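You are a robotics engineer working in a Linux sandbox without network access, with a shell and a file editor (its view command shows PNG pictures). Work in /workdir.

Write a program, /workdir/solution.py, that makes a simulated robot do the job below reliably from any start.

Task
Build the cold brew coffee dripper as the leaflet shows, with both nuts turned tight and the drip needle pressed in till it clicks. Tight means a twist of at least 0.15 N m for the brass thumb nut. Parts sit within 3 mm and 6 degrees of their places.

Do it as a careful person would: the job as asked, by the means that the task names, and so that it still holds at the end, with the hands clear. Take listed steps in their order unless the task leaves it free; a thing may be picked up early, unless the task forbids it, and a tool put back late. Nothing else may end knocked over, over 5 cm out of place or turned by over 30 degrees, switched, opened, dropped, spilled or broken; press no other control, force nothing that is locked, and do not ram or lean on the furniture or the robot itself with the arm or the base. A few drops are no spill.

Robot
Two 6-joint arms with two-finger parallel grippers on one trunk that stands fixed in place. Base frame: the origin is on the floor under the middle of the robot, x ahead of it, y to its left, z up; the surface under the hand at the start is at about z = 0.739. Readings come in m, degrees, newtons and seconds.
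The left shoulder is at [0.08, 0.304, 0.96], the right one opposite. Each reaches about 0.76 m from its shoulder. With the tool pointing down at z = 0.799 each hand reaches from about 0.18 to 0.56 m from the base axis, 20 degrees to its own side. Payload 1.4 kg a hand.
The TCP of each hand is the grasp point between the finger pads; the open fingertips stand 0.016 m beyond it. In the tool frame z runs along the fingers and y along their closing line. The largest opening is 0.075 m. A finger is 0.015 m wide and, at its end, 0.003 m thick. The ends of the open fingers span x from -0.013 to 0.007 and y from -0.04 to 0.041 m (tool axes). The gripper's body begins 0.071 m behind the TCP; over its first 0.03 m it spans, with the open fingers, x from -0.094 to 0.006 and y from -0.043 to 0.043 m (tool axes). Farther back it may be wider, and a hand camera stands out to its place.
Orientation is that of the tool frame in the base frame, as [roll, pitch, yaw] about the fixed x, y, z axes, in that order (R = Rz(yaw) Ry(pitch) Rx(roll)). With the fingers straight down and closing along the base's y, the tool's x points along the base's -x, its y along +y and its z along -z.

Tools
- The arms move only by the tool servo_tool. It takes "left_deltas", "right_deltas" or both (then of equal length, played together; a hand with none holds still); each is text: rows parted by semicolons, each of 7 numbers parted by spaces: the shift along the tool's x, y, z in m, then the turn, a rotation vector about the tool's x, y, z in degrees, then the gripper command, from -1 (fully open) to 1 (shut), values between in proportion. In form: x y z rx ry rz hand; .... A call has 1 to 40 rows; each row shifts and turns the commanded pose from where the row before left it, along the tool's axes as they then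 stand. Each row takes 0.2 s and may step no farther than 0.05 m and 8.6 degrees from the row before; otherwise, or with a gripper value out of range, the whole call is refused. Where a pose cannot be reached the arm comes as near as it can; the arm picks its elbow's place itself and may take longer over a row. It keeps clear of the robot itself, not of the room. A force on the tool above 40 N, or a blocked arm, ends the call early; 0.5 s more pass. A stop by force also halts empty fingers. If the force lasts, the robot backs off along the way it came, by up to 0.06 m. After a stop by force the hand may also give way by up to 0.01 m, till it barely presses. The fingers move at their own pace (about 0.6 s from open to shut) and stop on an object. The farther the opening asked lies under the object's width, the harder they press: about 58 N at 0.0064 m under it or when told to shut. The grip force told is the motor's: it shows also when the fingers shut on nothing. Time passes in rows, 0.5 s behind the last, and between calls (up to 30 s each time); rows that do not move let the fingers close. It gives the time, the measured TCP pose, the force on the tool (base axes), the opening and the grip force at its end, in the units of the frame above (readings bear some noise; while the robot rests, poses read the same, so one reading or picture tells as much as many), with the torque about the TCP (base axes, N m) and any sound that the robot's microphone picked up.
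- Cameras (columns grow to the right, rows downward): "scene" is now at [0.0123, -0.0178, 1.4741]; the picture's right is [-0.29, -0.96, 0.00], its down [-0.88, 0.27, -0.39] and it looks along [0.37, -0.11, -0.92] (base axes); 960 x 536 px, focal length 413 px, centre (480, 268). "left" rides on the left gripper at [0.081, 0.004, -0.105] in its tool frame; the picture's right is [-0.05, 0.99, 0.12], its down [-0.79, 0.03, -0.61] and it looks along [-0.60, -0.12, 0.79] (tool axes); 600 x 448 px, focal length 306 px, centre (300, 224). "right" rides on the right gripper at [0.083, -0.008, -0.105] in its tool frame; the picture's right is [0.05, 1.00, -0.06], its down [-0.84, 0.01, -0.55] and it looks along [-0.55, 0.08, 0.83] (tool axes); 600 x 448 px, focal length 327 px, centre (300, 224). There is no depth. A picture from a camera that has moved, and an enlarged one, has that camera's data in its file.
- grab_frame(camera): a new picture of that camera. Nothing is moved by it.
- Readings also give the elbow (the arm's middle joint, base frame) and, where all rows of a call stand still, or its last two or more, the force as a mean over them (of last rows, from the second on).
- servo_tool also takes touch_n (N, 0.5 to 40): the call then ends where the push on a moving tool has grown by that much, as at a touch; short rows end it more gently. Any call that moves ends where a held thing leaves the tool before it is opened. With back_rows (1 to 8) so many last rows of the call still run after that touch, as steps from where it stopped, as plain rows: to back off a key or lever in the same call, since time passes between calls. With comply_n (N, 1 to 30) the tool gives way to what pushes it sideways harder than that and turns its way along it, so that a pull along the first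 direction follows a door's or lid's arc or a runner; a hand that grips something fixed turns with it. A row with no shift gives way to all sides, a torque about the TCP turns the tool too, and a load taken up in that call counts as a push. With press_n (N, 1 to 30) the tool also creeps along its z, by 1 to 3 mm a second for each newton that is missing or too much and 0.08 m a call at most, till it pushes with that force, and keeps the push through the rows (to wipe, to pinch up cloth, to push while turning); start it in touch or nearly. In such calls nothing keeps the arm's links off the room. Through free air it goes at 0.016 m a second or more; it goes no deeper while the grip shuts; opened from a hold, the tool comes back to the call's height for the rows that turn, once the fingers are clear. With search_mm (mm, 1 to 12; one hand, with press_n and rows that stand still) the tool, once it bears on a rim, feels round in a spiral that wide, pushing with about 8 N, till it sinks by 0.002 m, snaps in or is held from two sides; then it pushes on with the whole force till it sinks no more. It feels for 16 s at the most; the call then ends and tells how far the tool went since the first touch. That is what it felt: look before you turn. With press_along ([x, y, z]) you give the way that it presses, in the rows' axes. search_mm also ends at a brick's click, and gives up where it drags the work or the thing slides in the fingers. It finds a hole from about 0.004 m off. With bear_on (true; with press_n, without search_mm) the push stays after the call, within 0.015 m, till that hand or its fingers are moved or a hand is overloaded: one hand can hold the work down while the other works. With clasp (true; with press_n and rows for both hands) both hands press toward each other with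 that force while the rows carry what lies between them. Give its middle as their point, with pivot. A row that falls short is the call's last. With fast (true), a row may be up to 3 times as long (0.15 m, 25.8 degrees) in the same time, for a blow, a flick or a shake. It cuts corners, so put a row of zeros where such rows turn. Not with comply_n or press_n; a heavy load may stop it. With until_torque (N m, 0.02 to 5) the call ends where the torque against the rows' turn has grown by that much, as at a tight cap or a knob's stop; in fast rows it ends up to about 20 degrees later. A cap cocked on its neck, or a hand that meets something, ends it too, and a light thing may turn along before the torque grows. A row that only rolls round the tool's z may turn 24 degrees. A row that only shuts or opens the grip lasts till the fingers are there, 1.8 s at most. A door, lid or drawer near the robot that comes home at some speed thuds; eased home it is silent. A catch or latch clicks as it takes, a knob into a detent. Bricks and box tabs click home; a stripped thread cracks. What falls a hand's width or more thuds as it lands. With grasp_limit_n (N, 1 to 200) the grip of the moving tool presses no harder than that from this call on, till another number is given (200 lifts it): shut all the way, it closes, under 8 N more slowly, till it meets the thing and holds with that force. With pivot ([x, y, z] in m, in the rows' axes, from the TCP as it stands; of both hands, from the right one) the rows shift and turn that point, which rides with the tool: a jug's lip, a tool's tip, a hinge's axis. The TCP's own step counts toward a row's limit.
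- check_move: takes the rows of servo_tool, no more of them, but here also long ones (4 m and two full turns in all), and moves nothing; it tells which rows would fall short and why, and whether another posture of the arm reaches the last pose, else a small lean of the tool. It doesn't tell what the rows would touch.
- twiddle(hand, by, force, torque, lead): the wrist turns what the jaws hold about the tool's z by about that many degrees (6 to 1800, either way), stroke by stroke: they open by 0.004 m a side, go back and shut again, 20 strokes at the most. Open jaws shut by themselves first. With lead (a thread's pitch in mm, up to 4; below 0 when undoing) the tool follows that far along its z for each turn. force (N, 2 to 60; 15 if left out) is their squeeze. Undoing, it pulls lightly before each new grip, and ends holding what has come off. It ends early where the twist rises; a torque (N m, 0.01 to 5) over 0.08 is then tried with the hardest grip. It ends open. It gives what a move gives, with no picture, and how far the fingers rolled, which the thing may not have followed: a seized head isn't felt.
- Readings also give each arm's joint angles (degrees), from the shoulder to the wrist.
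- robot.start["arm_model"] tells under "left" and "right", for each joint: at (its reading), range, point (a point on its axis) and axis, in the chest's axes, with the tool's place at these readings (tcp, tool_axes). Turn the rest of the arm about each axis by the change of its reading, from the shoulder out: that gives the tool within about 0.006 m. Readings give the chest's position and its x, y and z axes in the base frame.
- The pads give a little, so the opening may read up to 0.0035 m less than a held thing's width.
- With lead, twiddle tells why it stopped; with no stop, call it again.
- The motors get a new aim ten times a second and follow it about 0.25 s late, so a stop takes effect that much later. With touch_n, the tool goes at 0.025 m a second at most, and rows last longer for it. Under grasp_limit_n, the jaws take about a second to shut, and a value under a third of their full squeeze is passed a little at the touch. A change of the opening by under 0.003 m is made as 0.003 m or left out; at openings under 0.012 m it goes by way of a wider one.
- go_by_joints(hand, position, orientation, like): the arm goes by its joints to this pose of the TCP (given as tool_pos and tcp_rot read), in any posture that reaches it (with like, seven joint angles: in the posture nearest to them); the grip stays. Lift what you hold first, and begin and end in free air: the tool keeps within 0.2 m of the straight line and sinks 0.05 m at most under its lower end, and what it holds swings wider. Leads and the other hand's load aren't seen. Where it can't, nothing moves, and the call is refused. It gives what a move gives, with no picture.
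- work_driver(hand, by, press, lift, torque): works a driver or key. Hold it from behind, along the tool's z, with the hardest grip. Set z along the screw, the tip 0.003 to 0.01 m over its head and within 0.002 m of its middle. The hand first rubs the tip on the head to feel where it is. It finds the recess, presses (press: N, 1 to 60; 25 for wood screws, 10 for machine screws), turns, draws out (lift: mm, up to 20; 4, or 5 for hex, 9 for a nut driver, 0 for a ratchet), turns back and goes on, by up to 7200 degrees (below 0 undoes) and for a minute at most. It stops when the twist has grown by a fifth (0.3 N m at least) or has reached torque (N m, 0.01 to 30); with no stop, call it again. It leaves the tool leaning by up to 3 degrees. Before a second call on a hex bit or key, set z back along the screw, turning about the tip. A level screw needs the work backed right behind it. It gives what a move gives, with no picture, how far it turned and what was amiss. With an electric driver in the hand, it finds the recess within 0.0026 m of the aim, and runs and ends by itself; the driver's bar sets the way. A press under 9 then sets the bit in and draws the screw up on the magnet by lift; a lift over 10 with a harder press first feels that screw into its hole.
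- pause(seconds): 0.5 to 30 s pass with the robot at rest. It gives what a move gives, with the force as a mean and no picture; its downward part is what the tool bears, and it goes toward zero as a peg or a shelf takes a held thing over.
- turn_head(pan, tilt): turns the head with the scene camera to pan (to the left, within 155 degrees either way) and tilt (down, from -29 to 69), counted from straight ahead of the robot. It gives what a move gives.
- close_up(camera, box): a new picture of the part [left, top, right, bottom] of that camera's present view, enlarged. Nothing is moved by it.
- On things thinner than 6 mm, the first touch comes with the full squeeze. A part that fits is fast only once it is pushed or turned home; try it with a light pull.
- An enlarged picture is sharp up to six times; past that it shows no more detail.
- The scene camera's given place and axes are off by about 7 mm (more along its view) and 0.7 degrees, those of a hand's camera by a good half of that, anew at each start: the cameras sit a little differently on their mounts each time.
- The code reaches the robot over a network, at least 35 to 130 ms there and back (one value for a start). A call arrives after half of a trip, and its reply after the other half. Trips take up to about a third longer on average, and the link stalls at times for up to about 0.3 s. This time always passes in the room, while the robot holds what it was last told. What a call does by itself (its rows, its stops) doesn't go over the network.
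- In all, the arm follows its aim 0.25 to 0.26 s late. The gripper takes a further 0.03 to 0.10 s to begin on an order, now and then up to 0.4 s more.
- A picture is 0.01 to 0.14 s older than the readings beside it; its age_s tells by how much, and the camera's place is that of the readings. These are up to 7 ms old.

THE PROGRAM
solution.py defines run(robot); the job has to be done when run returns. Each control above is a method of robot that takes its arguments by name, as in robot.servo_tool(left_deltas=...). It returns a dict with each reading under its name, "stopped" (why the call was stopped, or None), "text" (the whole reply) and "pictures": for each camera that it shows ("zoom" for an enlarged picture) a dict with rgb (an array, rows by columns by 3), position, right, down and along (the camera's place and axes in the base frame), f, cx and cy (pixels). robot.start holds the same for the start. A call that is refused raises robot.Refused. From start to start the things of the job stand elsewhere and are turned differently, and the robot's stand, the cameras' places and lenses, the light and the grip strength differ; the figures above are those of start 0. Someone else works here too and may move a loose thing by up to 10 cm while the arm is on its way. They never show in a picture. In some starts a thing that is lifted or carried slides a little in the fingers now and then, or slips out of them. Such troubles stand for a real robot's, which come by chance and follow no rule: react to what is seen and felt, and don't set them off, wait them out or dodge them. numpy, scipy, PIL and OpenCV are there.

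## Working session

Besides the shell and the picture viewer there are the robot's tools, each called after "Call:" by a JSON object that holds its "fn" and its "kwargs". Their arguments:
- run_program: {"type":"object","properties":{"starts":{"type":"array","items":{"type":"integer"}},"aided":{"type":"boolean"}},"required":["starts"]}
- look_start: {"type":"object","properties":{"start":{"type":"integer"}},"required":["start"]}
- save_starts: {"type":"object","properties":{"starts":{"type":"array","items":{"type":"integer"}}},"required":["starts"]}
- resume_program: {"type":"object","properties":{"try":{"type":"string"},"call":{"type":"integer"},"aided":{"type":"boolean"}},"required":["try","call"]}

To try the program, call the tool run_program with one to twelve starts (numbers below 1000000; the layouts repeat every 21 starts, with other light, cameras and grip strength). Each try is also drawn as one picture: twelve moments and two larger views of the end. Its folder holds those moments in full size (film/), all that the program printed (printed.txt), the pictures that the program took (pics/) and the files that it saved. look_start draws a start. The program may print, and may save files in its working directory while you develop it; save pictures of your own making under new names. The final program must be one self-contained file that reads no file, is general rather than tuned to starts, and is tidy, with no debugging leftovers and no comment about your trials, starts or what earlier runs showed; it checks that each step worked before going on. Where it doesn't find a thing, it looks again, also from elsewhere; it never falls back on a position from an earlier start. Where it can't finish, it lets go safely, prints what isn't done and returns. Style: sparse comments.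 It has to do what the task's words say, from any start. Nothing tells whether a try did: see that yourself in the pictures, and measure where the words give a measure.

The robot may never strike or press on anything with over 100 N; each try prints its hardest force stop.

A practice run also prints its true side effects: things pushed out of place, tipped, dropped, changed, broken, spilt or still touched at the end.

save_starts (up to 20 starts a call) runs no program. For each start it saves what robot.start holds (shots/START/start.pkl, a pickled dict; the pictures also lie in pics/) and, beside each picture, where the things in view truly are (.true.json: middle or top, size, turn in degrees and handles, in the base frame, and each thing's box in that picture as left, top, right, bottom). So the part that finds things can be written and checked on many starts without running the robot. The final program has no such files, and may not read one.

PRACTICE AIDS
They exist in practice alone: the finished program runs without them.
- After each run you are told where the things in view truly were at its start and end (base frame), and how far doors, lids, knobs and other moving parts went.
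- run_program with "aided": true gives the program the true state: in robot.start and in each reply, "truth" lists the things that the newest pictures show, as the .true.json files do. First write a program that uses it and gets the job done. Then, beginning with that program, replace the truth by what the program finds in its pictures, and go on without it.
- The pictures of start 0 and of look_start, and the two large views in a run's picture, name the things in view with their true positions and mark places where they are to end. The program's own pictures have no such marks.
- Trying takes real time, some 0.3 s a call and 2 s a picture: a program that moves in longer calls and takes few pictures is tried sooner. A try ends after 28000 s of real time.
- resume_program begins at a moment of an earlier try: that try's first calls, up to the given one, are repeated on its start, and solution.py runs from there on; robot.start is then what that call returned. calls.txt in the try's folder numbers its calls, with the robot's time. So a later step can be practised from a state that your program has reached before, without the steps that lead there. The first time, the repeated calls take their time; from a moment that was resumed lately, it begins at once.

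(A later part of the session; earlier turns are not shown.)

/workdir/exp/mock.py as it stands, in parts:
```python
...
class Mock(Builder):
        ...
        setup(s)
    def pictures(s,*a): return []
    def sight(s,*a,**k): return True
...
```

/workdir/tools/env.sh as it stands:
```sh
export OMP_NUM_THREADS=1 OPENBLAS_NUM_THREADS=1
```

Call:
{"fn": "resume_program", "kwargs": {"try": "029_start16", "call": 462, "aided": true}}

```text
start 16: the program ran to its end; ended at 1150 s after 223 calls; force stops 0; side effects: none; picture: runs/032_start16/film.png
truly, at the start (base frame, m): dripper base middle [0.405, -0.024, 0.748], turned 155.0 degrees; long post middle [0.609, 0.183, 0.82], turned -73.0 degrees; short post middle [0.62, 0.137, 0.8], turned 92.0 degrees; long post middle [0.598, 0.229, 0.82], turned 98.0 degrees; short post middle [0.63, 0.092, 0.8], turned 2.0 degrees; dripper shelf middle [0.548, -0.179, 0.757], turned -32.0 degrees; dripper shelf middle [0.529, -0.289, 0.757], turned 158.0 degrees; cork cup middle [0.781, 0.274, 0.751], turned 63.0 degrees; coffee beaker middle [0.342, 0.188, 0.778], turned 29.0 degrees; beaker funnel middle [0.605, -0.054, 0.747], turned -137.0 degrees; amber grounds glass middle [0.468, 0.299, 0.767], turned -154.0 degrees; steel filter middle [0.34, -0.151, 0.76], turned 123.0 degrees; shower dish middle [0.415, -0.38, 0.744], turned -81.0 degrees; blue water flask middle [0.291, 0.306, 0.774], turned 162.0 degrees; flask lid middle [0.486, 0.2, 0.743], turned -138.0 degrees; brass thumb nut middle [0.619, -0.42, 0.743], turned -142.0 degrees
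truly, at the end (base frame, m): dripper base middle [0.405, -0.024, 0.748], turned 155.0 degrees; long post middle [0.339, 0.008, 0.827], turned -118.0 degrees; short post middle [0.472, -0.055, 0.939], turned 60.0 degrees; short post middle [0.339, 0.008, 0.939], turned -30.0 degrees; dripper shelf middle [0.405, -0.024, 0.969], turned -26.0 degrees; dripper shelf middle [0.405, -0.024, 0.888], turned 155.0 degrees; cork cup middle [0.405, -0.024, 0.763], turned -104.0 degrees; coffee beaker middle [0.405, -0.023, 0.794], turned 7.0 degrees; beaker funnel middle [0.406, -0.022, 0.841], turned -122.0 degrees; amber grounds glass middle [0.405, -0.024, 0.896], turned 162.0 degrees; steel filter middle [0.405, -0.024, 0.894], turned 134.0 degrees; shower dish middle [0.405, -0.025, 0.931], turned -29.0 degrees; blue water flask middle [0.405, -0.024, 0.991], turned 57.0 degrees; flask lid middle [0.405, -0.025, 1.032], turned -168.0 degrees; brass thumb nut middle [0.472, -0.055, 0.982], turned -80.0 degrees; brass thumb nut middle [0.339, 0.008, 0.982], turned -87.0 degrees
```

```bash
cd /workdir; d=$(ls -d runs/* | tail -1); echo $d; grep -v -E 'settle|lined up| down |review' $d/say.txt | cut -c1-210 | head -60
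```

```text
runs/032_start16
466/739/1419     sight#1 short,shelf,short,dish,shelf,base 0.21 0.20 0.50 0.69 0.69/115 0.79/399 z2 10 d [-15.85 -9.7 -0.12]
466/739/1419     sight#2 nut 0.70 0.72 0.80/59 0.82/43 z2 3 d [-0.17 -1.24 1.44]
466/739/1419   seated True [0.7 1.78 -3.56] 11.9
466/739/1419 == checkpoint 12 s 1.0215 table 0.7359 real 1419 cpu 3 {'go_by_joints': 3, 'close_up': 2}
466/739/1419    truth s 1.020 [0.405, -0.024, 0.748] 155 nut [-60.  34.] [233.3 256.9] t12; dish [10. 20.] [181.4 205.9] t6; filter [11. 16.] [129.4 184.3] t6; glass [10. 16.] [125.5 194.1] t6; funnel [-0. -2.]
468/746/1427     sight#3 short,shelf,short,dish,shelf,base 0.82 0.82/1170 z2 6 d [-0.14 0.32 0.08]
468/746/1427    truth s 1.020 [0.405, -0.024, 0.748] 155 nut [-60.  34.] [233.3 256.9] t12; dish [10. 20.] [181.4 205.9] t6; filter [11. 16.] [129.4 184.3] t6; glass [10. 16.] [125.5 194.1] t6; funnel [-0. -2.]
468/746/1427   sway [11.16 28.93 0.6 -12.39 0.04 -0.63] [10.41 13.44 0.08 -7.11 -0.42 0.19]
468/746/1427 plan shelf 1.55 left [-51. 27. 72. 56. 22. 16.] lean 33.1 31 [0. 0. 1. 0.4 -0.02 0.97]
471/752/1434     sight#4 shelf 0.80 0.75/253 0.90/203 z2 2 d [-0.73 0.27 -0.53]
475/758/1443  gap 13.9 13.8 [0.57 -0.68 1.88]
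480/766/1476     sight#5 short,shelf,short,dish,shelf,base 0.82 0.74/392 0.84/1069 z2 8 d [-1.09 1.03 -0.59]
480/766/1476    truth s 1.020 [0.405, -0.024, 0.748] 155 nut [-71.   0.] [236.3 252. ] t0; dish [0. 1.] [183.3 202. ] t0; filter [0. 1.] [130.4 180.4] t0; glass [1. 0.] [126.5 189.2] t0; funnel [-0. -2.] [ 92.2
480/766/1476   sway [0.42 -0.4 0.02 0.17 0.02 0.25] [1.08 0.21 -0.06 -0.07 -0.09 0.49]
480/766/1476 screw right lean 31 sweep 104
484/778/1489     sight#6 short,shelf,short,dish,shelf,base 0.80 0.76/495 0.81/715 z2 11 d [-0.44 -0.34 -1.24]
484/778/1489     sight#7 nut 0.77 0.80/60 0.91/33 z2 6 d [0.46 -0.98 0.79]
484/778/1489   seated True [-0.11 -0.08 -4.3 ] 0.0347
484/778/1489    truth s 1.020 [0.405, -0.024, 0.748] 155 nut [-71.   0.] [236.3 252. ] t0; dish [0. 1.] [183.3 202. ] t0; filter [0. 1.] [130.4 180.4] t0; glass [1. 0.] [126.5 189.2] t0; funnel [-0. -2.] [ 92.2
486/786/1515   stroke 1.7 [0.07 0. 0.1 ] 24.1 8.7 [-0.32 -0.01 -1.84]
488/793/1544   stroke 1.41 [0.1 0.09 0.12] 24.1 13.6 [-0.36 -1.15 -1.66]
490/803/1582   stroke 1.12 [0.12 0.03 0.11] 24.4 14.7 [-0.21 -1.38 -0.51]
492/813/1616   stroke 0.835 [0.09 0.07 0.07] 24.8 15.2 [0.26 -1.66 -0.22]
494/823/1648   stroke 0.546 [0.06 0.04 0.13] 24.9 14.6 [-0.08 -1.67 -0.67]
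496/832/1677 STOP stopped in row 10 (right hand): the torque grew by the amount asked; the commanded pose is now the measured on
499/834/1692   tighten 0.0802 [0.03 0.04 0.2 ] -151
500/836/1696   tighten 0.14 [0.11 0.02 0.27] -152
501/836/1701   tighten 0.161 [0.07 0.13 0.26] -153
502/838/1705   tighten 0.223 [0.11 -0.11 0.28] -154
503/838/1710   tighten 0.2 [0.03 0.09 0.3 ] -155
504/839/1714   tighten 0.216 [0.1 -0.04 0.34] -156
505/840/1718   tighten 0.24 [0.08 -0.08 0.35] -157
506/841/1722   tighten 0.226 [0.04 0.11 0.35] -158
507/842/1726   tighten 0.276 [0.08 -0.09 0.33] -159
508/843/1730   tighten 0.286 [0.13 -0.03 0.39] -160
511/844/1739     sight#8 short,shelf,short,dish,shelf,base 0.43 0.71 0.72 0.62/524 0.82/1255 z2 46 d [1.68 0.06 -0.87]
511/844/1739    truth s 1.020 [0.405, -0.024, 0.748] 155 nut [-75.  -0.] [234.3 252. ] t1; dish [-2. -5.] [183.3 202.9] t1; filter [-1. -5.] [131.4 181.4] t1; glass [-1. -5.] [126.5 191.2] t1; funnel [-0. -2.] 
511/844/1739   sway [-3.8 -10.88 0.73 2.1 -0.54 -7.9 ] [-0.88 -5.71 -0.53 1.16 -0.49 -3.55]
511/844/1739   misfit 8.02 [-3.39 1.84 -0. ]
512/847/1748   back -0.0159 [-0.09 -0.06 -0.09]
515/848/1755     sight#9 short,shelf,short,dish,shelf,base 0.52 0.78 0.75 0.73/544 0.83/1196 z2 56 d [-2.32 0.13 0.4 ]
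515/848/1755    truth s 1.020 [0.405, -0.024, 0.748] 155 nut [-72.  -0.] [234.3 251. ] t1; dish [0. 0.] [183.3 202. ] t0; filter [0. 0.] [130.4 180.4] t0; glass [0. 0.] [126.5 189.2] t0; funnel [-0. -2.] [ 92.2
515/848/1755   sway [0.13 -1.27 0.49 0.54 -0.44 -0.01] [0.3 -0.94 -0.75 -0.83 -0.45 0.18]
515/848/1755   misfit 0.124 [-0.71 -0.03 -0. ]
519/852/1767     sight#10 short,shelf,short,dish,shelf,base 0.80 0.78 0.80/302 0.78/708 z2 22 d [0.04 -0.24 -0.8 ]
519/852/1767     sight#11 nut 0.79 0.82/59 0.88/51 z2 2 d [-0.44 0.15 0.34]
519/852/1767   seated True [-0.34 -0.17 -5.62] 0.179
521/852/1769     sight#12 short,shelf,short,dish,shelf,base 0.82 0.75/481 0.83/1198 z2 9 d [0.16 0.07 0.07]
521/852/1769    truth s 1.020 [0.405, -0.024, 0.748] 155 nut [-71.   0.] [234.3 251. ] t0; dish [0. 0.] [183.3 202. ] t0; filter [0. 0.] [130.4 180.4] t0; glass [0. 0.] [126.5 189.2] t0; funnel [-0. -2.] [ 92.2
521/852/1769   sway [0.53 -0.62 0.51 0.4 -0.23 -0.09] [0.17 -0.99 -0.87 -0.83 -0.37 0.2 ]
521/852/1769   misfit 0.206 [-0.02 0.46 -0. ]
521/852/1769 == checkpoint 13 s 1.0214 table 0.7348 real 1769 cpu 9 {'go_by_joints': 7, 'close_up': 14, 'servo_tool': 328}
521/852/1769    truth s 1.020 [0.405, -0.024, 0.748] 155 nut [-71.   0.] [234.3 251. ] t0; dish [0. 0.] [183.3 202. ] t0; filter [0. 0.] [130.4 180.4] t0; glass [0. 0.] [126.5 189.2] t0; funnel [-0. -2.] [ 92.2
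521/852/1770 plan nut 2.47 right [-16. 11. 154. 6. 22. 66.] lean 24 24 home
524/858/1775     sight#13 nut 0.82 0.86/59 0.94/31 z2 1 d [0.47 0.13 0.31]
527/863/1778  gap 23.6 24.9 [0.34 0.88 0.03]
531/870/1792     sight#14 short,shelf,short,dish,shelf,base 0.80 0.75/528 0.83/669 z2 11 d [-0.03 0.32 -0.33]
531/870/1792     sight#15 nut 0.82 0.93/41 0.97/14 z2 3 d [1.01 0.94 -0.7 ]
535/874/1799     sight#16 short,shelf,short,dish,shelf,base 0.80 0.75/422 0.83/607 z2 3 d [0.01 0.1 0.66]
535/874/1799     sight#17 nut 0.81 0.91/41 0.94/18 z2 1 d [0.02 0.16 -0.09]
```

```bash
cd /workdir && d=runs/032_start16; awk '/checkpoint 13/,0' $d/say.txt | grep -v -E 'settle|lined up| down |review|sight|truth' | cut -c1-130 | head -70; grep truth $d/say.txt | tail -1
```

```text
521/852/1769 == checkpoint 13 s 1.0214 table 0.7348 real 1769 cpu 9 {'go_by_joints': 7, 'close_up': 14, 'servo_tool': 328}
521/852/1770 plan nut 2.47 right [-16. 11. 154. 6. 22. 66.] lean 24 24 home
527/863/1778  gap 23.6 24.9 [0.34 0.88 0.03]
539/879/1812   seated True [-0.65 -0.71 1.22] 0.889
539/879/1812 screw left lean 24 sweep 148
543/891/1823   seated True [-0.49 -0.03 0.58] 1.35
546/899/1839   stroke 6.58 [0.12 -0.08 0.09] 24.8 15.7 [0.98 0.36 -1.39]
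548/905/1856   stroke 6.17 [-0.01 -0.07 0.11] 24.8 16.3 [1.08 0.67 -2.54]
550/912/1873   stroke 5.75 [0.02 -0.03 0.09] 24.5 15.3 [-0.15 -1.26 -0.56]
552/918/1893   stroke 5.34 [0.05 -0.02 0.1 ] 24.3 10.2 [-0.42 -1.66 -0.27]
554/925/1916   stroke 4.93 [0.05 -0.11 0.07] 24.1 10.2 [0.18 -0.13 -1.73]
556/932/1938   stroke 4.52 [0.01 -0.03 0.07] 23.9 11.6 [0.27 -1.01 -1.01]
558/939/1961   stroke 4.11 [0.02 -0.1 0.1 ] 24 15.1 [0.68 0.53 -1.83]
560/946/1983   stroke 3.7 [0.05 -0.1 0.09] 23.9 14.5 [0.3 -0.65 -1.03]
562/952/2005   stroke 3.29 [0.05 -0.1 0.08] 24 15.5 [0.96 0.37 -2.04]
564/959/2029   stroke 2.88 [0.03 -0.06 0.1 ] 24 15.1 [0.63 0.18 -2.2 ]
568/963/2038   seated True [0.1 -0.15 -3.39] 1.31
569/969/2064   stroke 2.61 [0.01 -0.04 0.07] 24 15.1 [0.75 0.74 -1.87]
573/973/2072   seated True [0.17 -0.05 -3.7 ] 1.29
574/977/2091   stroke 2.3 [0.03 -0.09 0.09] 23.9 15.3 [0.21 -0.57 -1.8 ]
576/984/2115   stroke 1.88 [0.02 -0.12 0.11] 23.9 13.8 [-0.17 -0.94 -0.85]
578/990/2140   stroke 1.47 [0.01 -0.09 0.06] 23.9 11.5 [-0.05 -0.95 -0.7 ]
580/1001/2194 STOP stopped in row 17 (left hand): the torque grew by the amount asked; the commanded pose is now the measured one
583/1004/2210   tighten 0.0962 [0.06 -0.03 0.16] 90.6
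584/1005/2216   tighten 0.176 [-0.03 -0.15 0.3 ] 89.7
585/1006/2222   tighten 0.261 [-0.02 -0.15 0.34] 88.8
586/1007/2227   tighten 0.332 [0.01 -0.08 0.42] 88
589/1008/2237   sway [0.04 0.49 0.04 -0.19 -0.12 -2.29] [0.09 0. -0.84 -1.27 -0.52 -1.93]
589/1008/2237   misfit 2.41 [-1.51 -1.3 -0. ]
590/1010/2250   back 0.0201 [0. 0.21 -0.07]
593/1012/2261   sway [0.56 -1.47 -0.09 0.16 -0.1 0.1 ] [0.53 -1.05 -0.85 -0.67 -0.48 0.25]
593/1012/2261   misfit 0.0188 [-0.49 -0.57 -0. ]
596/1015/2281   seated True [0.08 -0.17 -5.08] 0.974
598/1015/2283   sway [-0.07 -0.91 -0.19 -0.13 -0.22 0.1 ] [0.25 -0.53 -0.78 -0.63 -0.48 0.22]
598/1015/2283   misfit 0.0173 [-0.81 0.21 -0. ]
598/1015/2283 == checkpoint 14 s 1.0210 table 0.7346 real 2283 cpu 16 {'go_by_joints': 10, 'close_up': 29, 'servo_tool': 815, 'pau
598/1015/2284 plan flask 1.67 left [-5. 3. 149. 18. 22. 66.] lean 24 24 home
605/1031/2299  gap 59.7 61.3 [0.36 0.47 0.47]
624/1057/2372   seated True [0.03 -0.63 0.05] 0.236
624/1057/2372 == checkpoint 15 s 1.0209 table 0.7339 real 2372 cpu 21 {'go_by_joints': 10, 'close_up': 37, 'servo_tool': 891, 'pau
624/1057/2372 plan needle 3.94 left [-2. 38. 94. 8. -1. 0.] lean 40.1 43 home
632/1072/2388  gap 11.7 12.9 [0.03 -0.21 0.48]
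646/1092/2433   pressed [-0.88 1.44 2.53] [4.9 -4.4 7.2] [0.01 0.17 0.45 2.85 0.02 -0.11]
647/1093/2439   pressed [-1.21 1.75 1.7 ] [-2.3 2.4 2.6] [0.01 0.42 0.68 5.92 0.12 0.03]
648/1094/2447   pressed [-3.2 3.73 -0.51] [-2.6 2.5 7.5] [0.01 0.68 0.9 8.95 0.18 0.13]
649/1095/2454 SOUND heard: snap
649/1095/2454   pressed [-3.9 4.29 -3.51] [1.9 -1.7 15.8] [0.01 0.94 1.12 11.67 0.25 0.26]
653/1098/2464   seated True [0.28 -0.06 1.2 ] 0.148
653/1098/2464 == checkpoint 16 s 1.0210 table 0.7339 real 2464 cpu 24 {'go_by_joints': 10, 'close_up': 44, 'servo_tool': 972, 'pau
653/1098/2465 plan lid 2.98 left [-13. 35. 123. -15. 0. 0.] lean 37 37 home
660/1115/2481  gap 59.1 61.3 [-0.06 0.12 0.33]
683/1143/2554   seated True [0.22 -0.86 0.02] 0.106
684/1150/2559 == final 17 real 2559 cpu 30 {'go_by_joints': 10, 'close_up': 52, 'servo_tool': 1054, 'pause': 2}
685/1150/2559    truth s 1.020 [0.405, -0.024, 0.748] 155 nut [-72.  -0.] [234.3 251. ] t0; lid [-0.  1.] [283.3 299. ] t0; flask [0. 0.] [212.7 289.2] t0; dish [-0.  1.] [183.3 202. ] t0; filter [0. 0.] [130.4 180.4] t0; glass [0. 0.] [126.5 189.2] t0; funnel [-0. -2.] [ 92.2 115.7] t0; beaker [ 0. -1.] [ 15.7 100. ] t0; cup [0. 0.] [11.8 44.1] t0; shelf [0. 0.] [145.1 154.9] t0 y0; shelf [0. 0.] [224.5 234.3] t0 y-1; post [72. -1.] [154.9 244.1] t0 y-5; post [-71.   0.] [ 12.7 167.6] t0 y-3; post [-72.  -0.] [154.9 244.1] t0 y-5; post [72. -1.] [ 12.7 167.6] t0 y-3;
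```

```bash
cd /workdir && . tools/env.sh && sed -i 's/    def pictures(s,\*a): return \[\]/    def pictures(s,*a): return []\n    close_up=pictures/' exp/mock.py && DX=-22 timeout 560 python exp/mock.py 2>&1 | cut -c1-150
```

```text
0 built 0 sim 0 calls 0 cpu 1 __init__
    balls = other.balls()[FINGER_BALLS - 12:] + (0, 0, 0, 0.02)
            ~~~~~~~~~~~^^
  File "/workdir/src/e_world.py", line 126, in balls
    T, points, axes = chain(self.name, self.angles() if q is None else q)
                                       ~~~~~~~~~~~^^
  File "/workdir/src/e_world.py", line 93, in angles
    return self.q + self.error(self.levers, x)
                    ~~~~~~~~~~^^^^^^^^^^^^^^^^
  File "/workdir/src/e_world.py", line 88, in error
    footing = levers[1] @ x[self.footing]
              ~~~~~~~~~~^~~~~~~~~~~~~~~~~
ValueError: matmul: Input operand 0 does not have enough dimensions (has 0, gufunc core with signature (n?,k),(k,m?)->(n?,m?) requires 1)

1 built 0 sim 0 calls 0 cpu 1 __init__
    balls = other.balls()[FINGER_BALLS - 12:] + (0, 0, 0, 0.02)
            ~~~~~~~~~~~^^
  File "/workdir/src/e_world.py", line 126, in balls
    T, points, axes = chain(self.name, self.angles() if q is None else q)
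                                       ~~~~~~~~~~~^^
  File "/workdir/src/e_world.py", line 93, in angles
    return self.q + self.error(self.levers, x)
                    ~~~~~~~~~~^^^^^^^^^^^^^^^^
  File "/workdir/src/e_world.py", line 88, in error
    footing = levers[1] @ x[self.footing]
              ~~~~~~~~~~^~~~~~~~~~~~~~~~~
ValueError: matmul: Input operand 0 does not have enough dimensions (has 0, gufunc core with signature (n?,k),(k,m?)->(n?,m?) requires 1)

2 built 0 sim 0 calls 0 cpu 1 __init__
    balls = other.balls()[FINGER_BALLS - 12:] + (0, 0, 0, 0.02)
            ~~~~~~~~~~~^^
  File "/workdir/src/e_world.py", line 126, in balls
    T, points, axes = chain(self.name, self.angles() if q is None else q)
                                       ~~~~~~~~~~~^^
  File "/workdir/src/e_world.py", line 93, in angles
    return self.q + self.error(self.levers, x)
                    ~~~~~~~~~~^^^^^^^^^^^^^^^^
  File "/workdir/src/e_world.py", line 88, in error
    footing = levers[1] @ x[self.footing]
              ~~~~~~~~~~^~~~~~~~~~~~~~~~~
ValueError: matmul: Input operand 0 does not have enough dimensions (has 0, gufunc core with signature (n?,k),(k,m?)->(n?,m?) requires 1)

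3 built 0 sim 0 calls 0 cpu 0 __init__
    balls = other.balls()[FINGER_BALLS - 12:] + (0, 0, 0, 0.02)
            ~~~~~~~~~~~^^
  File "/workdir/src/e_world.py", line 126, in balls
    T, points, axes = chain(self.name, self.angles() if q is None else q)
                                       ~~~~~~~~~~~^^
  File "/workdir/src/e_world.py", line 93, in angles
    return self.q + self.error(self.levers, x)
                    ~~~~~~~~~~^^^^^^^^^^^^^^^^
  File "/workdir/src/e_world.py", line 88, in error
    footing = levers[1] @ x[self.footing]
              ~~~~~~~~~~^~~~~~~~~~~~~~~~~
ValueError: matmul: Input operand 0 does not have enough dimensions (has 0, gufunc core with signature (n?,k),(k,m?)->(n?,m?) requires 1)

4 built 0 sim 0 calls 0 cpu 1 __init__
    balls = other.balls()[FINGER_BALLS - 12:] + (0, 0, 0, 0.02)
            ~~~~~~~~~~~^^
  File "/workdir/src/e_world.py", line 126, in balls
    T, points, axes = chain(self.name, self.angles() if q is None else q)
                                       ~~~~~~~~~~~^^
  File "/workdir/src/e_world.py", line 93, in angles
    return self.q + self.error(self.levers, x)
                    ~~~~~~~~~~^^^^^^^^^^^^^^^^
  File "/workdir/src/e_world.py", line 88, in error
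    footing = levers[1] @ x[self.footing]
              ~~~~~~~~~~^~~~~~~~~~~~~~~~~
ValueError: matmul: Input operand 0 does not have enough dimensions (has 0, gufunc core with signature (n?,k),(k,m?)->(n?,m?) requires 1)

5 built 0 sim 0 calls 0 cpu 1 __init__
    balls = other.balls()[FINGER_BALLS - 12:] + (0, 0, 0, 0.02)
            ~~~~~~~~~~~^^
  File "/workdir/src/e_world.py", line 126, in balls
    T, points, axes = chain(self.name, self.angles() if q is None else q)
                                       ~~~~~~~~~~~^^
  File "/workdir/src/e_world.py", line 93, in angles
    return self.q + self.error(self.levers, x)
                    ~~~~~~~~~~^^^^^^^^^^^^^^^^
  File "/workdir/src/e_world.py", line 88, in error
    footing = levers[1] @ x[self.footing]
              ~~~~~~~~~~^~~~~~~~~~~~~~~~~
ValueError: matmul: Input operand 0 does not have enough dimensions (has 0, gufunc core with signature (n?,k),(k,m?)->(n?,m?) requires 1)

6 built 0 sim 0 calls 0 cpu 1 __init__
    balls = other.balls()[FINGER_BALLS - 12:] + (0, 0, 0, 0.02)
            ~~~~~~~~~~~^^
  File "/workdir/src/e_world.py", line 126, in balls
    T, points, axes = chain(self.name, self.angles() if q is None else q)
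                                       ~~~~~~~~~~~^^
  File "/workdir/src/e_world.py", line 93, in angles
    return self.q + self.error(self.levers, x)
                    ~~~~~~~~~~^^^^^^^^^^^^^^^^
  File "/workdir/src/e_world.py", line 88, in error
    footing = levers[1] @ x[self.footing]
              ~~~~~~~~~~^~~~~~~~~~~~~~~~~
ValueError: matmul: Input operand 0 does not have enough dimensions (has 0, gufunc core with signature (n?,k),(k,m?)->(n?,m?) requires 1)

7 built 0 sim 0 calls 0 cpu 1 __init__
    balls = other.balls()[FINGER_BALLS - 12:] + (0, 0, 0, 0.02)
            ~~~~~~~~~~~^^
  File "/workdir/src/e_world.py", line 126, in balls
    T, points, axes = chain(self.name, self.angles() if q is None else q)
                                       ~~~~~~~~~~~^^
  File "/workdir/src/e_world.py", line 93, in angles
    return self.q + self.error(self.levers, x)
                    ~~~~~~~~~~^^^^^^^^^^^^^^^^
  File "/workdir/src/e_world.py", line 88, in error
    footing = levers[1] @ x[self.footing]
              ~~~~~~~~~~^~~~~~~~~~~~~~~~~
ValueError: matmul: Input operand 0 does not have enough dimensions (has 0, gufunc core with signature (n?,k),(k,m?)->(n?,m?) requires 1)

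8 built 0 sim 0 calls 0 cpu 0 __init__
    balls = other.balls()[FINGER_BALLS - 12:] + (0, 0, 0, 0.02)
            ~~~~~~~~~~~^^
  File "/workdir/src/e_world.py", line 126, in balls
    T, points, axes = chain(self.name, self.angles() if q is None else q)
                                       ~~~~~~~~~~~^^
  File "/workdir/src/e_world.py", line 93, in angles
    return self.q + self.error(self.levers, x)
                    ~~~~~~~~~~^^^^^^^^^^^^^^^^
  File "/workdir/src/e_world.py", line 88, in error
    footing = levers[1] @ x[self.footing]
              ~~~~~~~~~~^~~~~~~~~~~~~~~~~
ValueError: matmul: Input operand 0 does not have enough dimensions (has 0, gufunc core with signature (n?,k),(k,m?)->(n?,m?) requires 1)

9 built 0 sim 0 calls 0 cpu 0 __init__
    balls = other.balls()[FINGER_BALLS - 12:] + (0, 0, 0, 0.02)
            ~~~~~~~~~~~^^
  File "/workdir/src/e_world.py", line 126, in balls
    T, points, axes = chain(self.name, self.angles() if q is None else q)
                                       ~~~~~~~~~~~^^
  File "/workdir/src/e_world.py", line 93, in angles
    return self.q + self.error(self.levers, x)
                    ~~~~~~~~~~^^^^^^^^^^^^^^^^
  File "/workdir/src/e_world.py", line 88, in error
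    footing = levers[1] @ x[self.footing]
              ~~~~~~~~~~^~~~~~~~~~~~~~~~~
ValueError: matmul: Input operand 0 does not have enough dimensions (has 0, gufunc core with signature (n?,k),(k,m?)->(n?,m?) requires 1)

10 built 0 sim 0 calls 0 cpu 1 __init__
    balls = other.balls()[FINGER_BALLS - 12:] + (0, 0, 0, 0.02)
            ~~~~~~~~~~~^^
  File "/workdir/src/e_world.py", line 126, in balls
    T, points, axes = chain(self.name, self.angles() if q is None else q)
                                       ~~~~~~~~~~~^^
  File "/workdir/src/e_world.py", line 93, in angles
    return self.q + self.error(self.levers, x)
                    ~~~~~~~~~~^^^^^^^^^^^^^^^^
  File "/workdir/src/e_world.py", line 88, in error
    footing = levers[1] @ x[self.footing]
              ~~~~~~~~~~^~~~~~~~~~~~~~~~~
ValueError: matmul: Input operand 0 does not have enough dimensions (has 0, gufunc core with signature (n?,k),(k,m?)->(n?,m?) requires 1)

11 built 0 sim 0 calls 0 cpu 1 __init__
    balls = other.balls()[FINGER_BALLS - 12:] + (0, 0, 0, 0.02)
            ~~~~~~~~~~~^^
  File "/workdir/src/e_world.py", line 126, in balls
    T, points, axes = chain(self.name, self.angles() if q is None else q)
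                                       ~~~~~~~~~~~^^
  File "/workdir/src/e_world.py", line 93, in angles
    return self.q + self.error(self.levers, x)
                    ~~~~~~~~~~^^^^^^^^^^^^^^^^
  File "/workdir/src/e_world.py", line 88, in error
    footing = levers[1] @ x[self.footing]
              ~~~~~~~~~~^~~~~~~~~~~~~~~~~
ValueError: matmul: Input operand 0 does not have enough dimensions (has 0, gufunc core with signature (n?,k),(k,m?)->(n?,m?) requires 1)

12 built 0 sim 0 calls 0 cpu 1 __init__
    balls = other.balls()[FINGER_BALLS - 12:] + (0, 0, 0, 0.02)
            ~~~~~~~~~~~^^
  File "/workdir/src/e_world.py", line 126, in balls
    T, points, axes = chain(self.name, self.angles() if q is None else q)
                                       ~~~~~~~~~~~^^
  File "/workdir/src/e_world.py", line 93, in angles
    return self.q + self.error(self.levers, x)
                    ~~~~~~~~~~^^^^^^^^^^^^^^^^
  File "/workdir/src/e_world.py", line 88, in error
    footing = levers[1] @ x[self.footing]
              ~~~~~~~~~~^~~~~~~~~~~~~~~~~
ValueError: matmul: Input operand 0 does not have enough dimensions (has 0, gufunc core with signature (n?,k),(k,m?)->(n?,m?) requires 1)

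13 built 0 sim 0 calls 0 cpu 1 __init__
    balls = other.balls()[FINGER_BALLS - 12:] + (0, 0, 0, 0.02)
            ~~~~~~~~~~~^^
  File "/workdir/src/e_world.py", line 126, in balls
    T, points, axes = chain(self.name, self.angles() if q is None else q)
                                       ~~~~~~~~~~~^^
  File "/workdir/src/e_world.py", line 93, in angles
    return self.q + self.error(self.levers, x)
                    ~~~~~~~~~~^^^^^^^^^^^^^^^^
  File "/workdir/src/e_world.py", line 88, in error
    footing = levers[1] @ x[self.footing]
              ~~~~~~~~~~^~~~~~~~~~~~~~~~~
ValueError: matmul: Input operand 0 does not have enough dimensions (has 0, gufunc core with signature (n?,k),(k,m?)->(n?,m?) requires 1)

14 built 0 sim 0 calls 0 cpu 0 __init__
    balls = other.balls()[FINGER_BALLS - 12:] + (0, 0, 0, 0.02)
            ~~~~~~~~~~~^^
  File "/workdir/src/e_world.py", line 126, in balls
    T, points, axes = chain(self.name, self.angles() if q is None else q)
                                       ~~~~~~~~~~~^^
  File "/workdir/src/e_world.py", line 93, in angles
    return self.q + self.error(self.levers, x)
                    ~~~~~~~~~~^^^^^^^^^^^^^^^^
  File "/workdir/src/e_world.py", line 88, in error
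    footing = levers[1] @ x[self.footing]
              ~~~~~~~~~~^~~~~~~~~~~~~~~~~
ValueError: matmul: Input operand 0 does not have enough dimensions (has 0, gufunc core with signature (n?,k),(k,m?)->(n?,m?) requires 1)

15 built 0 sim 0 calls 0 cpu 1 __init__
    balls = other.balls()[FINGER_BALLS - 12:] + (0, 0, 0, 0.02)
            ~~~~~~~~~~~^^
  File "/workdir/src/e_world.py", line 126, in balls
    T, points, axes = chain(self.name, self.angles() if q is None else q)
                                       ~~~~~~~~~~~^^
  File "/workdir/src/e_world.py", line 93, in angles
    return self.q + self.error(self.levers, x)
                    ~~~~~~~~~~^^^^^^^^^^^^^^^^
  File "/workdir/src/e_world.py", line 88, in error
    footing = levers[1] @ x[self.footing]
              ~~~~~~~~~~^~~~~~~~~~~~~~~~~
ValueError: matmul: Input operand 0 does not have enough dimensions (has 0, gufunc core with signature (n?,k),(k,m?)->(n?,m?) requires 1)

16 built 0 sim 0 calls 0 cpu 1 __init__
    balls = other.balls()[FINGER_BALLS - 12:] + (0, 0, 0, 0.02)
            ~~~~~~~~~~~^^
  File "/workdir/src/e_world.py", line 126, in balls
    T, points, axes = chain(self.name, self.angles() if q is None else q)
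                                       ~~~~~~~~~~~^^
  File "/workdir/src/e_world.py", line 93, in angles
    return self.q + self.error(self.levers, x)
                    ~~~~~~~~~~^^^^^^^^^^^^^^^^
  File "/workdir/src/e_world.py", line 88, in error
    footing = levers[1] @ x[self.footing]
              ~~~~~~~~~~^~~~~~~~~~~~~~~~~
ValueError: matmul: Input operand 0 does not have enough dimensions (has 0, gufunc core with signature (n?,k),(k,m?)->(n?,m?) requires 1)

       plan cup inf
       plan cup 9.34 left [-1. 77. 47. 6. -19. -66.] lean 52.9 40 [0. 0. 1. 0.26 0.11 0.73]
17 built 0 sim 0 calls 0 cpu 1 __init__
    balls = other.balls()[FINGER_BALLS - 12:] + (0, 0, 0, 0.02)
            ~~~~~~~~~~~^^
  File "/workdir/src/e_world.py", line 126, in balls
    T, points, axes = chain(self.name, self.angles() if q is None else q)
                                       ~~~~~~~~~~~^^
  File "/workdir/src/e_world.py", line 93, in angles
    return self.q + self.error(self.levers, x)
                    ~~~~~~~~~~^^^^^^^^^^^^^^^^
  File "/workdir/src/e_world.py", line 88, in error
    footing = levers[1] @ x[self.footing]
              ~~~~~~~~~~^~~~~~~~~~~~~~~~~
ValueError: matmul: Input operand 0 does not have enough dimensions (has 0, gufunc core with signature (n?,k),(k,m?)->(n?,m?) requires 1)

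18 built 0 sim 0 calls 0 cpu 1 __init__
    balls = other.balls()[FINGER_BALLS - 12:] + (0, 0, 0, 0.02)
            ~~~~~~~~~~~^^
  File "/workdir/src/e_world.py", line 126, in balls
    T, points, axes = chain(self.name, self.angles() if q is None else q)
                                       ~~~~~~~~~~~^^
  File "/workdir/src/e_world.py", line 93, in angles
    return self.q + self.error(self.levers, x)
                    ~~~~~~~~~~^^^^^^^^^^^^^^^^
  File "/workdir/src/e_world.py", line 88, in error
    footing = levers[1] @ x[self.footing]
              ~~~~~~~~~~^~~~~~~~~~~~~~~~~
ValueError: matmul: Input operand 0 does not have enough dimensions (has 0, gufunc core with signature (n?,k),(k,m?)->(n?,m?) requires 1)

19 built 0 sim 0 calls 0 cpu 1 __init__
    balls = other.balls()[FINGER_BALLS - 12:] + (0, 0, 0, 0.02)
            ~~~~~~~~~~~^^
  File "/workdir/src/e_world.py", line 126, in balls
    T, points, axes = chain(self.name, self.angles() if q is None else q)
                                       ~~~~~~~~~~~^^
  File "/workdir/src/e_world.py", line 93, in angles
    return self.q + self.error(self.levers, x)
                    ~~~~~~~~~~^^^^^^^^^^^^^^^^
  File "/workdir/src/e_world.py", line 88, in error
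    footing = levers[1] @ x[self.footing]
              ~~~~~~~~~~^~~~~~~~~~~~~~~~~
ValueError: matmul: Input operand 0 does not have enough dimensions (has 0, gufunc core with signature (n?,k),(k,m?)->(n?,m?) requires 1)

20 built 0 sim 0 calls 0 cpu 1 __init__
    balls = other.balls()[FINGER_BALLS - 12:] + (0, 0, 0, 0.02)
            ~~~~~~~~~~~^^
  File "/workdir/src/e_world.py", line 126, in balls
    T, points, axes = chain(self.name, self.angles() if q is None else q)
                                       ~~~~~~~~~~~^^
  File "/workdir/src/e_world.py", line 93, in angles
    return self.q + self.error(self.levers, x)
                    ~~~~~~~~~~^^^^^^^^^^^^^^^^
  File "/workdir/src/e_world.py", line 88, in error
    footing = levers[1] @ x[self.footing]
              ~~~~~~~~~~^~~~~~~~~~~~~~~~~
ValueError: matmul: Input operand 0 does not have enough dimensions (has 0, gufunc core with signature (n?,k),(k,m?)->(n?,m?) requires 1)
```

```bash
cd /workdir && wc -l src/*.py && ls exp tools runs
```

```text
   107 src/a_geom.py
    67 src/b_kin.py
    74 src/c_body.py
   284 src/c_shapes.py
   220 src/d_fit.py
    79 src/dev.py
   312 src/e_world.py
   320 src/f_find.py
   195 src/g_plan.py
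   158 src/h_arm.py
   151 src/i_sight.py
   191 src/j_choose.py
   437 src/k_build.py
  2595 total
exp:
__pycache__
c_shapes_old.py
cal0.pkl
cal0.py
cal1.py
cal2.py
cal3.py
cal4.py
cal5.py
calrun.py
col.py
collect.py
det.py
detall.py
drift.py
feas.py
fing.py
ghost.py
jl.py
leaf.py
leaf2.py
lib0.py
main.py
mkw.py
mock.py
nutfit.py
ov0.py
prof.py
prof2.py
rd.py
rect.py
replay.py
res.py
show.py
stiff.py
stiff2.py
sv.py
sv2.py
t.py
t2.py
why.py

runs:
003_start0
004_start0
005_start0
006_start0
006_start2
007_start0
008_start0
009_start0
010_start105
010_start106
011_start107
011_start108
011_start109
011_start110
011_start111
011_start112
011_start113
011_start114
011_start115
011_start116
012_start117
012_start118
012_start119
012_start120
012_start121
012_start122
012_start123
012_start124
012_start125
013_start0
014_start0
014_start2
015_start0
016_start0
017_start2
017_start3
018_start2
018_start3
019_start0
020_start0
020_start2
021_start2
022_start0
022_start2
023_start2
024_start2
025_start0
025_start2
026_start2
027_start2
028_start2
029_start12
029_start16
030_start16
031_start16
031_start3
032_start16

tools:
build.py
col_105.pkl
col_106.pkl
col_107.pkl
col_108.pkl
col_109.pkl
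col_110.pkl
col_111.pkl
col_112.pkl
col_113.pkl
col_114.pkl
col_115.pkl
col_116.pkl
col_117.pkl
col_118.pkl
col_119.pkl
col_120.pkl
col_121.pkl
col_122.pkl
col_123.pkl
col_124.pkl
col_125.pkl
ed.py
env.sh
k0.py
lay.py
layouts.pkl
mont.py
old
s.sh
world_0.pkl
world_1.pkl
world_10.pkl
world_11.pkl
world_12.pkl
world_13.pkl
world_14.pkl
world_15.pkl
world_16.pkl
world_17.pkl
world_18.pkl
world_19.pkl
world_2.pkl
world_20.pkl
world_3.pkl
world_4.pkl
world_5.pkl
world_6.pkl
world_7.pkl
world_8.pkl
world_9.pkl
```

```bash
cd /workdir && cat exp/mock.py && cat exp/main.py && cat tools/build.py
```

```text
"""Kinematic stand-in for the robot, with perfect sight: tests planning and routing."""
import sys; sys.path[:0]=['/workdir/exp','/workdir/tools','/workdir/src']
from mkw import *
from k_build import *
import dev,time,traceback
from scipy.spatial.transform import Rotation
class Fake:
    def __init__(s,w):
        s.w=w;s.T={h:a.read.copy() for h,a in w.arms.items()};s.g={h:.075 for h in SIDE};s.t=0;s.n=0;s.job=None;s.low=9
    def true(s,h):
        a=s.w.arms[h];q=inverse(h,s.T[h]);return a.tool(q+a.error(a.levers_at(q)))
    def reply(s):
        r=dict(stopped=None,text='',heard='click' if max(abs(a.trim[1]) for a in s.w.arms.values())>.002 else '')
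        for h in SIDE: r.update({h+'_tool_pos':s.T[h][:3,3].copy(),h+'_tcp_rot':Rotation.from_matrix(s.T[h][:3,:3]).as_euler('xyz',degrees=True),h+'_finger_gap':s.g[h],h+'_grip_force':9,h+'_contact_force':[0,0,0],h+'_ft_torque':[0,0,0],h+'_joint angles':0})
        return r
    def servo_tool(s,**kw):
        s.n+=1;s.t+=.6
        if kw.get('grasp_limit_n')==12: return dict(s.reply(),stopped='torque')
        for h in SIDE:
            for row in kw[h+'_deltas'].split(';') if h+'_deltas' in kw else ():
                v=np.array(row.split(),float);assert norm(v[:3])<=.05 and norm(v[3:6])<=8.6*(3 if kw.get('fast') else 1) and abs(v[6])<=1
                s.T[h]=s.T[h]@frame(v[:3],rot(v[3:6]*DEG));s.g[h]=(1-v[6])*.0375;s.t+=.2
                if v[6]==1:
                    t=s.w.arms[h].load or min(s.w.known(),key=lambda t:9*(t.kind not in GRIPS)-.004*(t.kind=='nut')+t.shape.distance(apply(np.linalg.inv(t.place())@s.true(h),[(0,y,.014) for y in (-.004,0,.004)])).min())
                    s.g[h]=GRIPS[t.kind][0]*MM*s.w.scale-.001
                    if t.kind in HOLLOW and norm(apply(inv(t.pose())@s.true(h),PADS)[:2])>.017: s.g[h]=.003
        return s.reply()
    def go_by_joints(s,**kw): return s.reply()
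    class Refused(Exception): pass
    def pause(s,**kw): return s.reply()
class Mock(Builder):
    def __init__(s,lay):
        w=s.world=true_world(lay);s.robot=Fake(w);s.arms=list(w.arms.values());s.heard='';s.setbacks=0
        for a in s.arms: a.__class__=Arm;a.connect(s.call)
        s.base,s.built=w.one('base'),[];s.tower=Tower(s.base)
        setup(s)
    def pictures(s,*a): return []
    close_up=pictures
    def sight(s,*a,**k): return True
    def search(s):
        s.park(*s.arms)
        for t in s.world.things:
            if t.lost and t.last is not None: t.lay(t.last,np.zeros(6))
        if s.setbacks>2: raise KeyError('too many setbacks')
import os
def setup(j):
    w=j.world;dx=float(os.environ.get('DX',0))*MM;rng=np.random.default_rng(int(os.environ.get('SEED',0))+int(j.base.position[0]*1e5))
    for a in j.arms: w.belief.x[a.footing]=(dx,0,0,0,-1.2*DEG,0)
    for kind in os.environ.get('TOPPLE','').split():
        t=w.one(kind);S=toppled(kind,w.scale)
        for _ in range(300):
            T=frame((rng.uniform(.25,.62),rng.uniform(-.5,.5),w.table),rz(rng.uniform(0,7)))@S[rng.integers(len(S))]
            P=apply(T,t.shape.skin*w.scale)
            if Room(w,j.arms[0],[t],True).gaps(with_radii(P,0.)).min()>.006 and w.inside_table(P).min()>0: break
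        t.lay(T,np.zeros(6))
Arm.twisting=property(lambda s:.3)
def one(lay):
    dev.OUT=open(f'/tmp/mock_{lay}.txt','w');dev.checkpoint=lambda j:None;t0=time.time();j=Mock(lay);e=''
    try:
        for _ in STEPS: j.do_step()
        j.stand_back()
    except KeyError as x: e=str(x)
    except Setback as x: e=str(x)
    except Exception: e=traceback.format_exc()[-700:]
    txt=open(f'/tmp/mock_{lay}.txt').read().splitlines()
    return '%d built %d sim %.0f calls %d cpu %.0f %s'%(lay,len(j.built),j.robot.t,j.robot.n,time.time()-t0,e)+''.join('\n      '+l for l in dict.fromkeys(txt) if l.startswith(' plan') and 'home' not in l or 'SETBACK' in l or l.startswith(' plan') and float(l.split()[2])>9)
if __name__=='__main__':
    from multiprocessing import Pool
    with Pool(2) as P:
        for r in P.imap(one,[int(a) for a in sys.argv[1:]] or range(21)): print(r,flush=True)
import sys; sys.path.insert(0,'/workdir/src')
import k_build, dev, traceback
dev.LIMIT=5400
def run(robot):
    try: k_build.run(robot)
    except dev.Done: pass
    except Exception: dev.note(traceback.format_exc());print(traceback.format_exc()[-600:])
"""src/*.py -> one file without the DEV lines"""
import glob,re,sys
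out=['"""Builds the cold brew coffee dripper: finds its parts by their edges in the pictures and fits them in the leaflet\'s order."""\n']
for f in sorted(glob.glob('/workdir/src/?_*.py'),key=lambda f:f.replace('c_body','c_z')):
    L=[l for l in open(f).read().splitlines() if not l.endswith('# DEV') and not re.match(r'from [a-z]_\w+ import \*',l)]
    out.append('\n'.join(L).strip('\n')+'\n\n')
s='\n'.join(out).rstrip()+'\n'
compile(s,'solution.py','exec');open(sys.argv[1] if len(sys.argv)>1 else '/workdir/solution.py','w').write(s);print(len(s.splitlines()),'lines')
```

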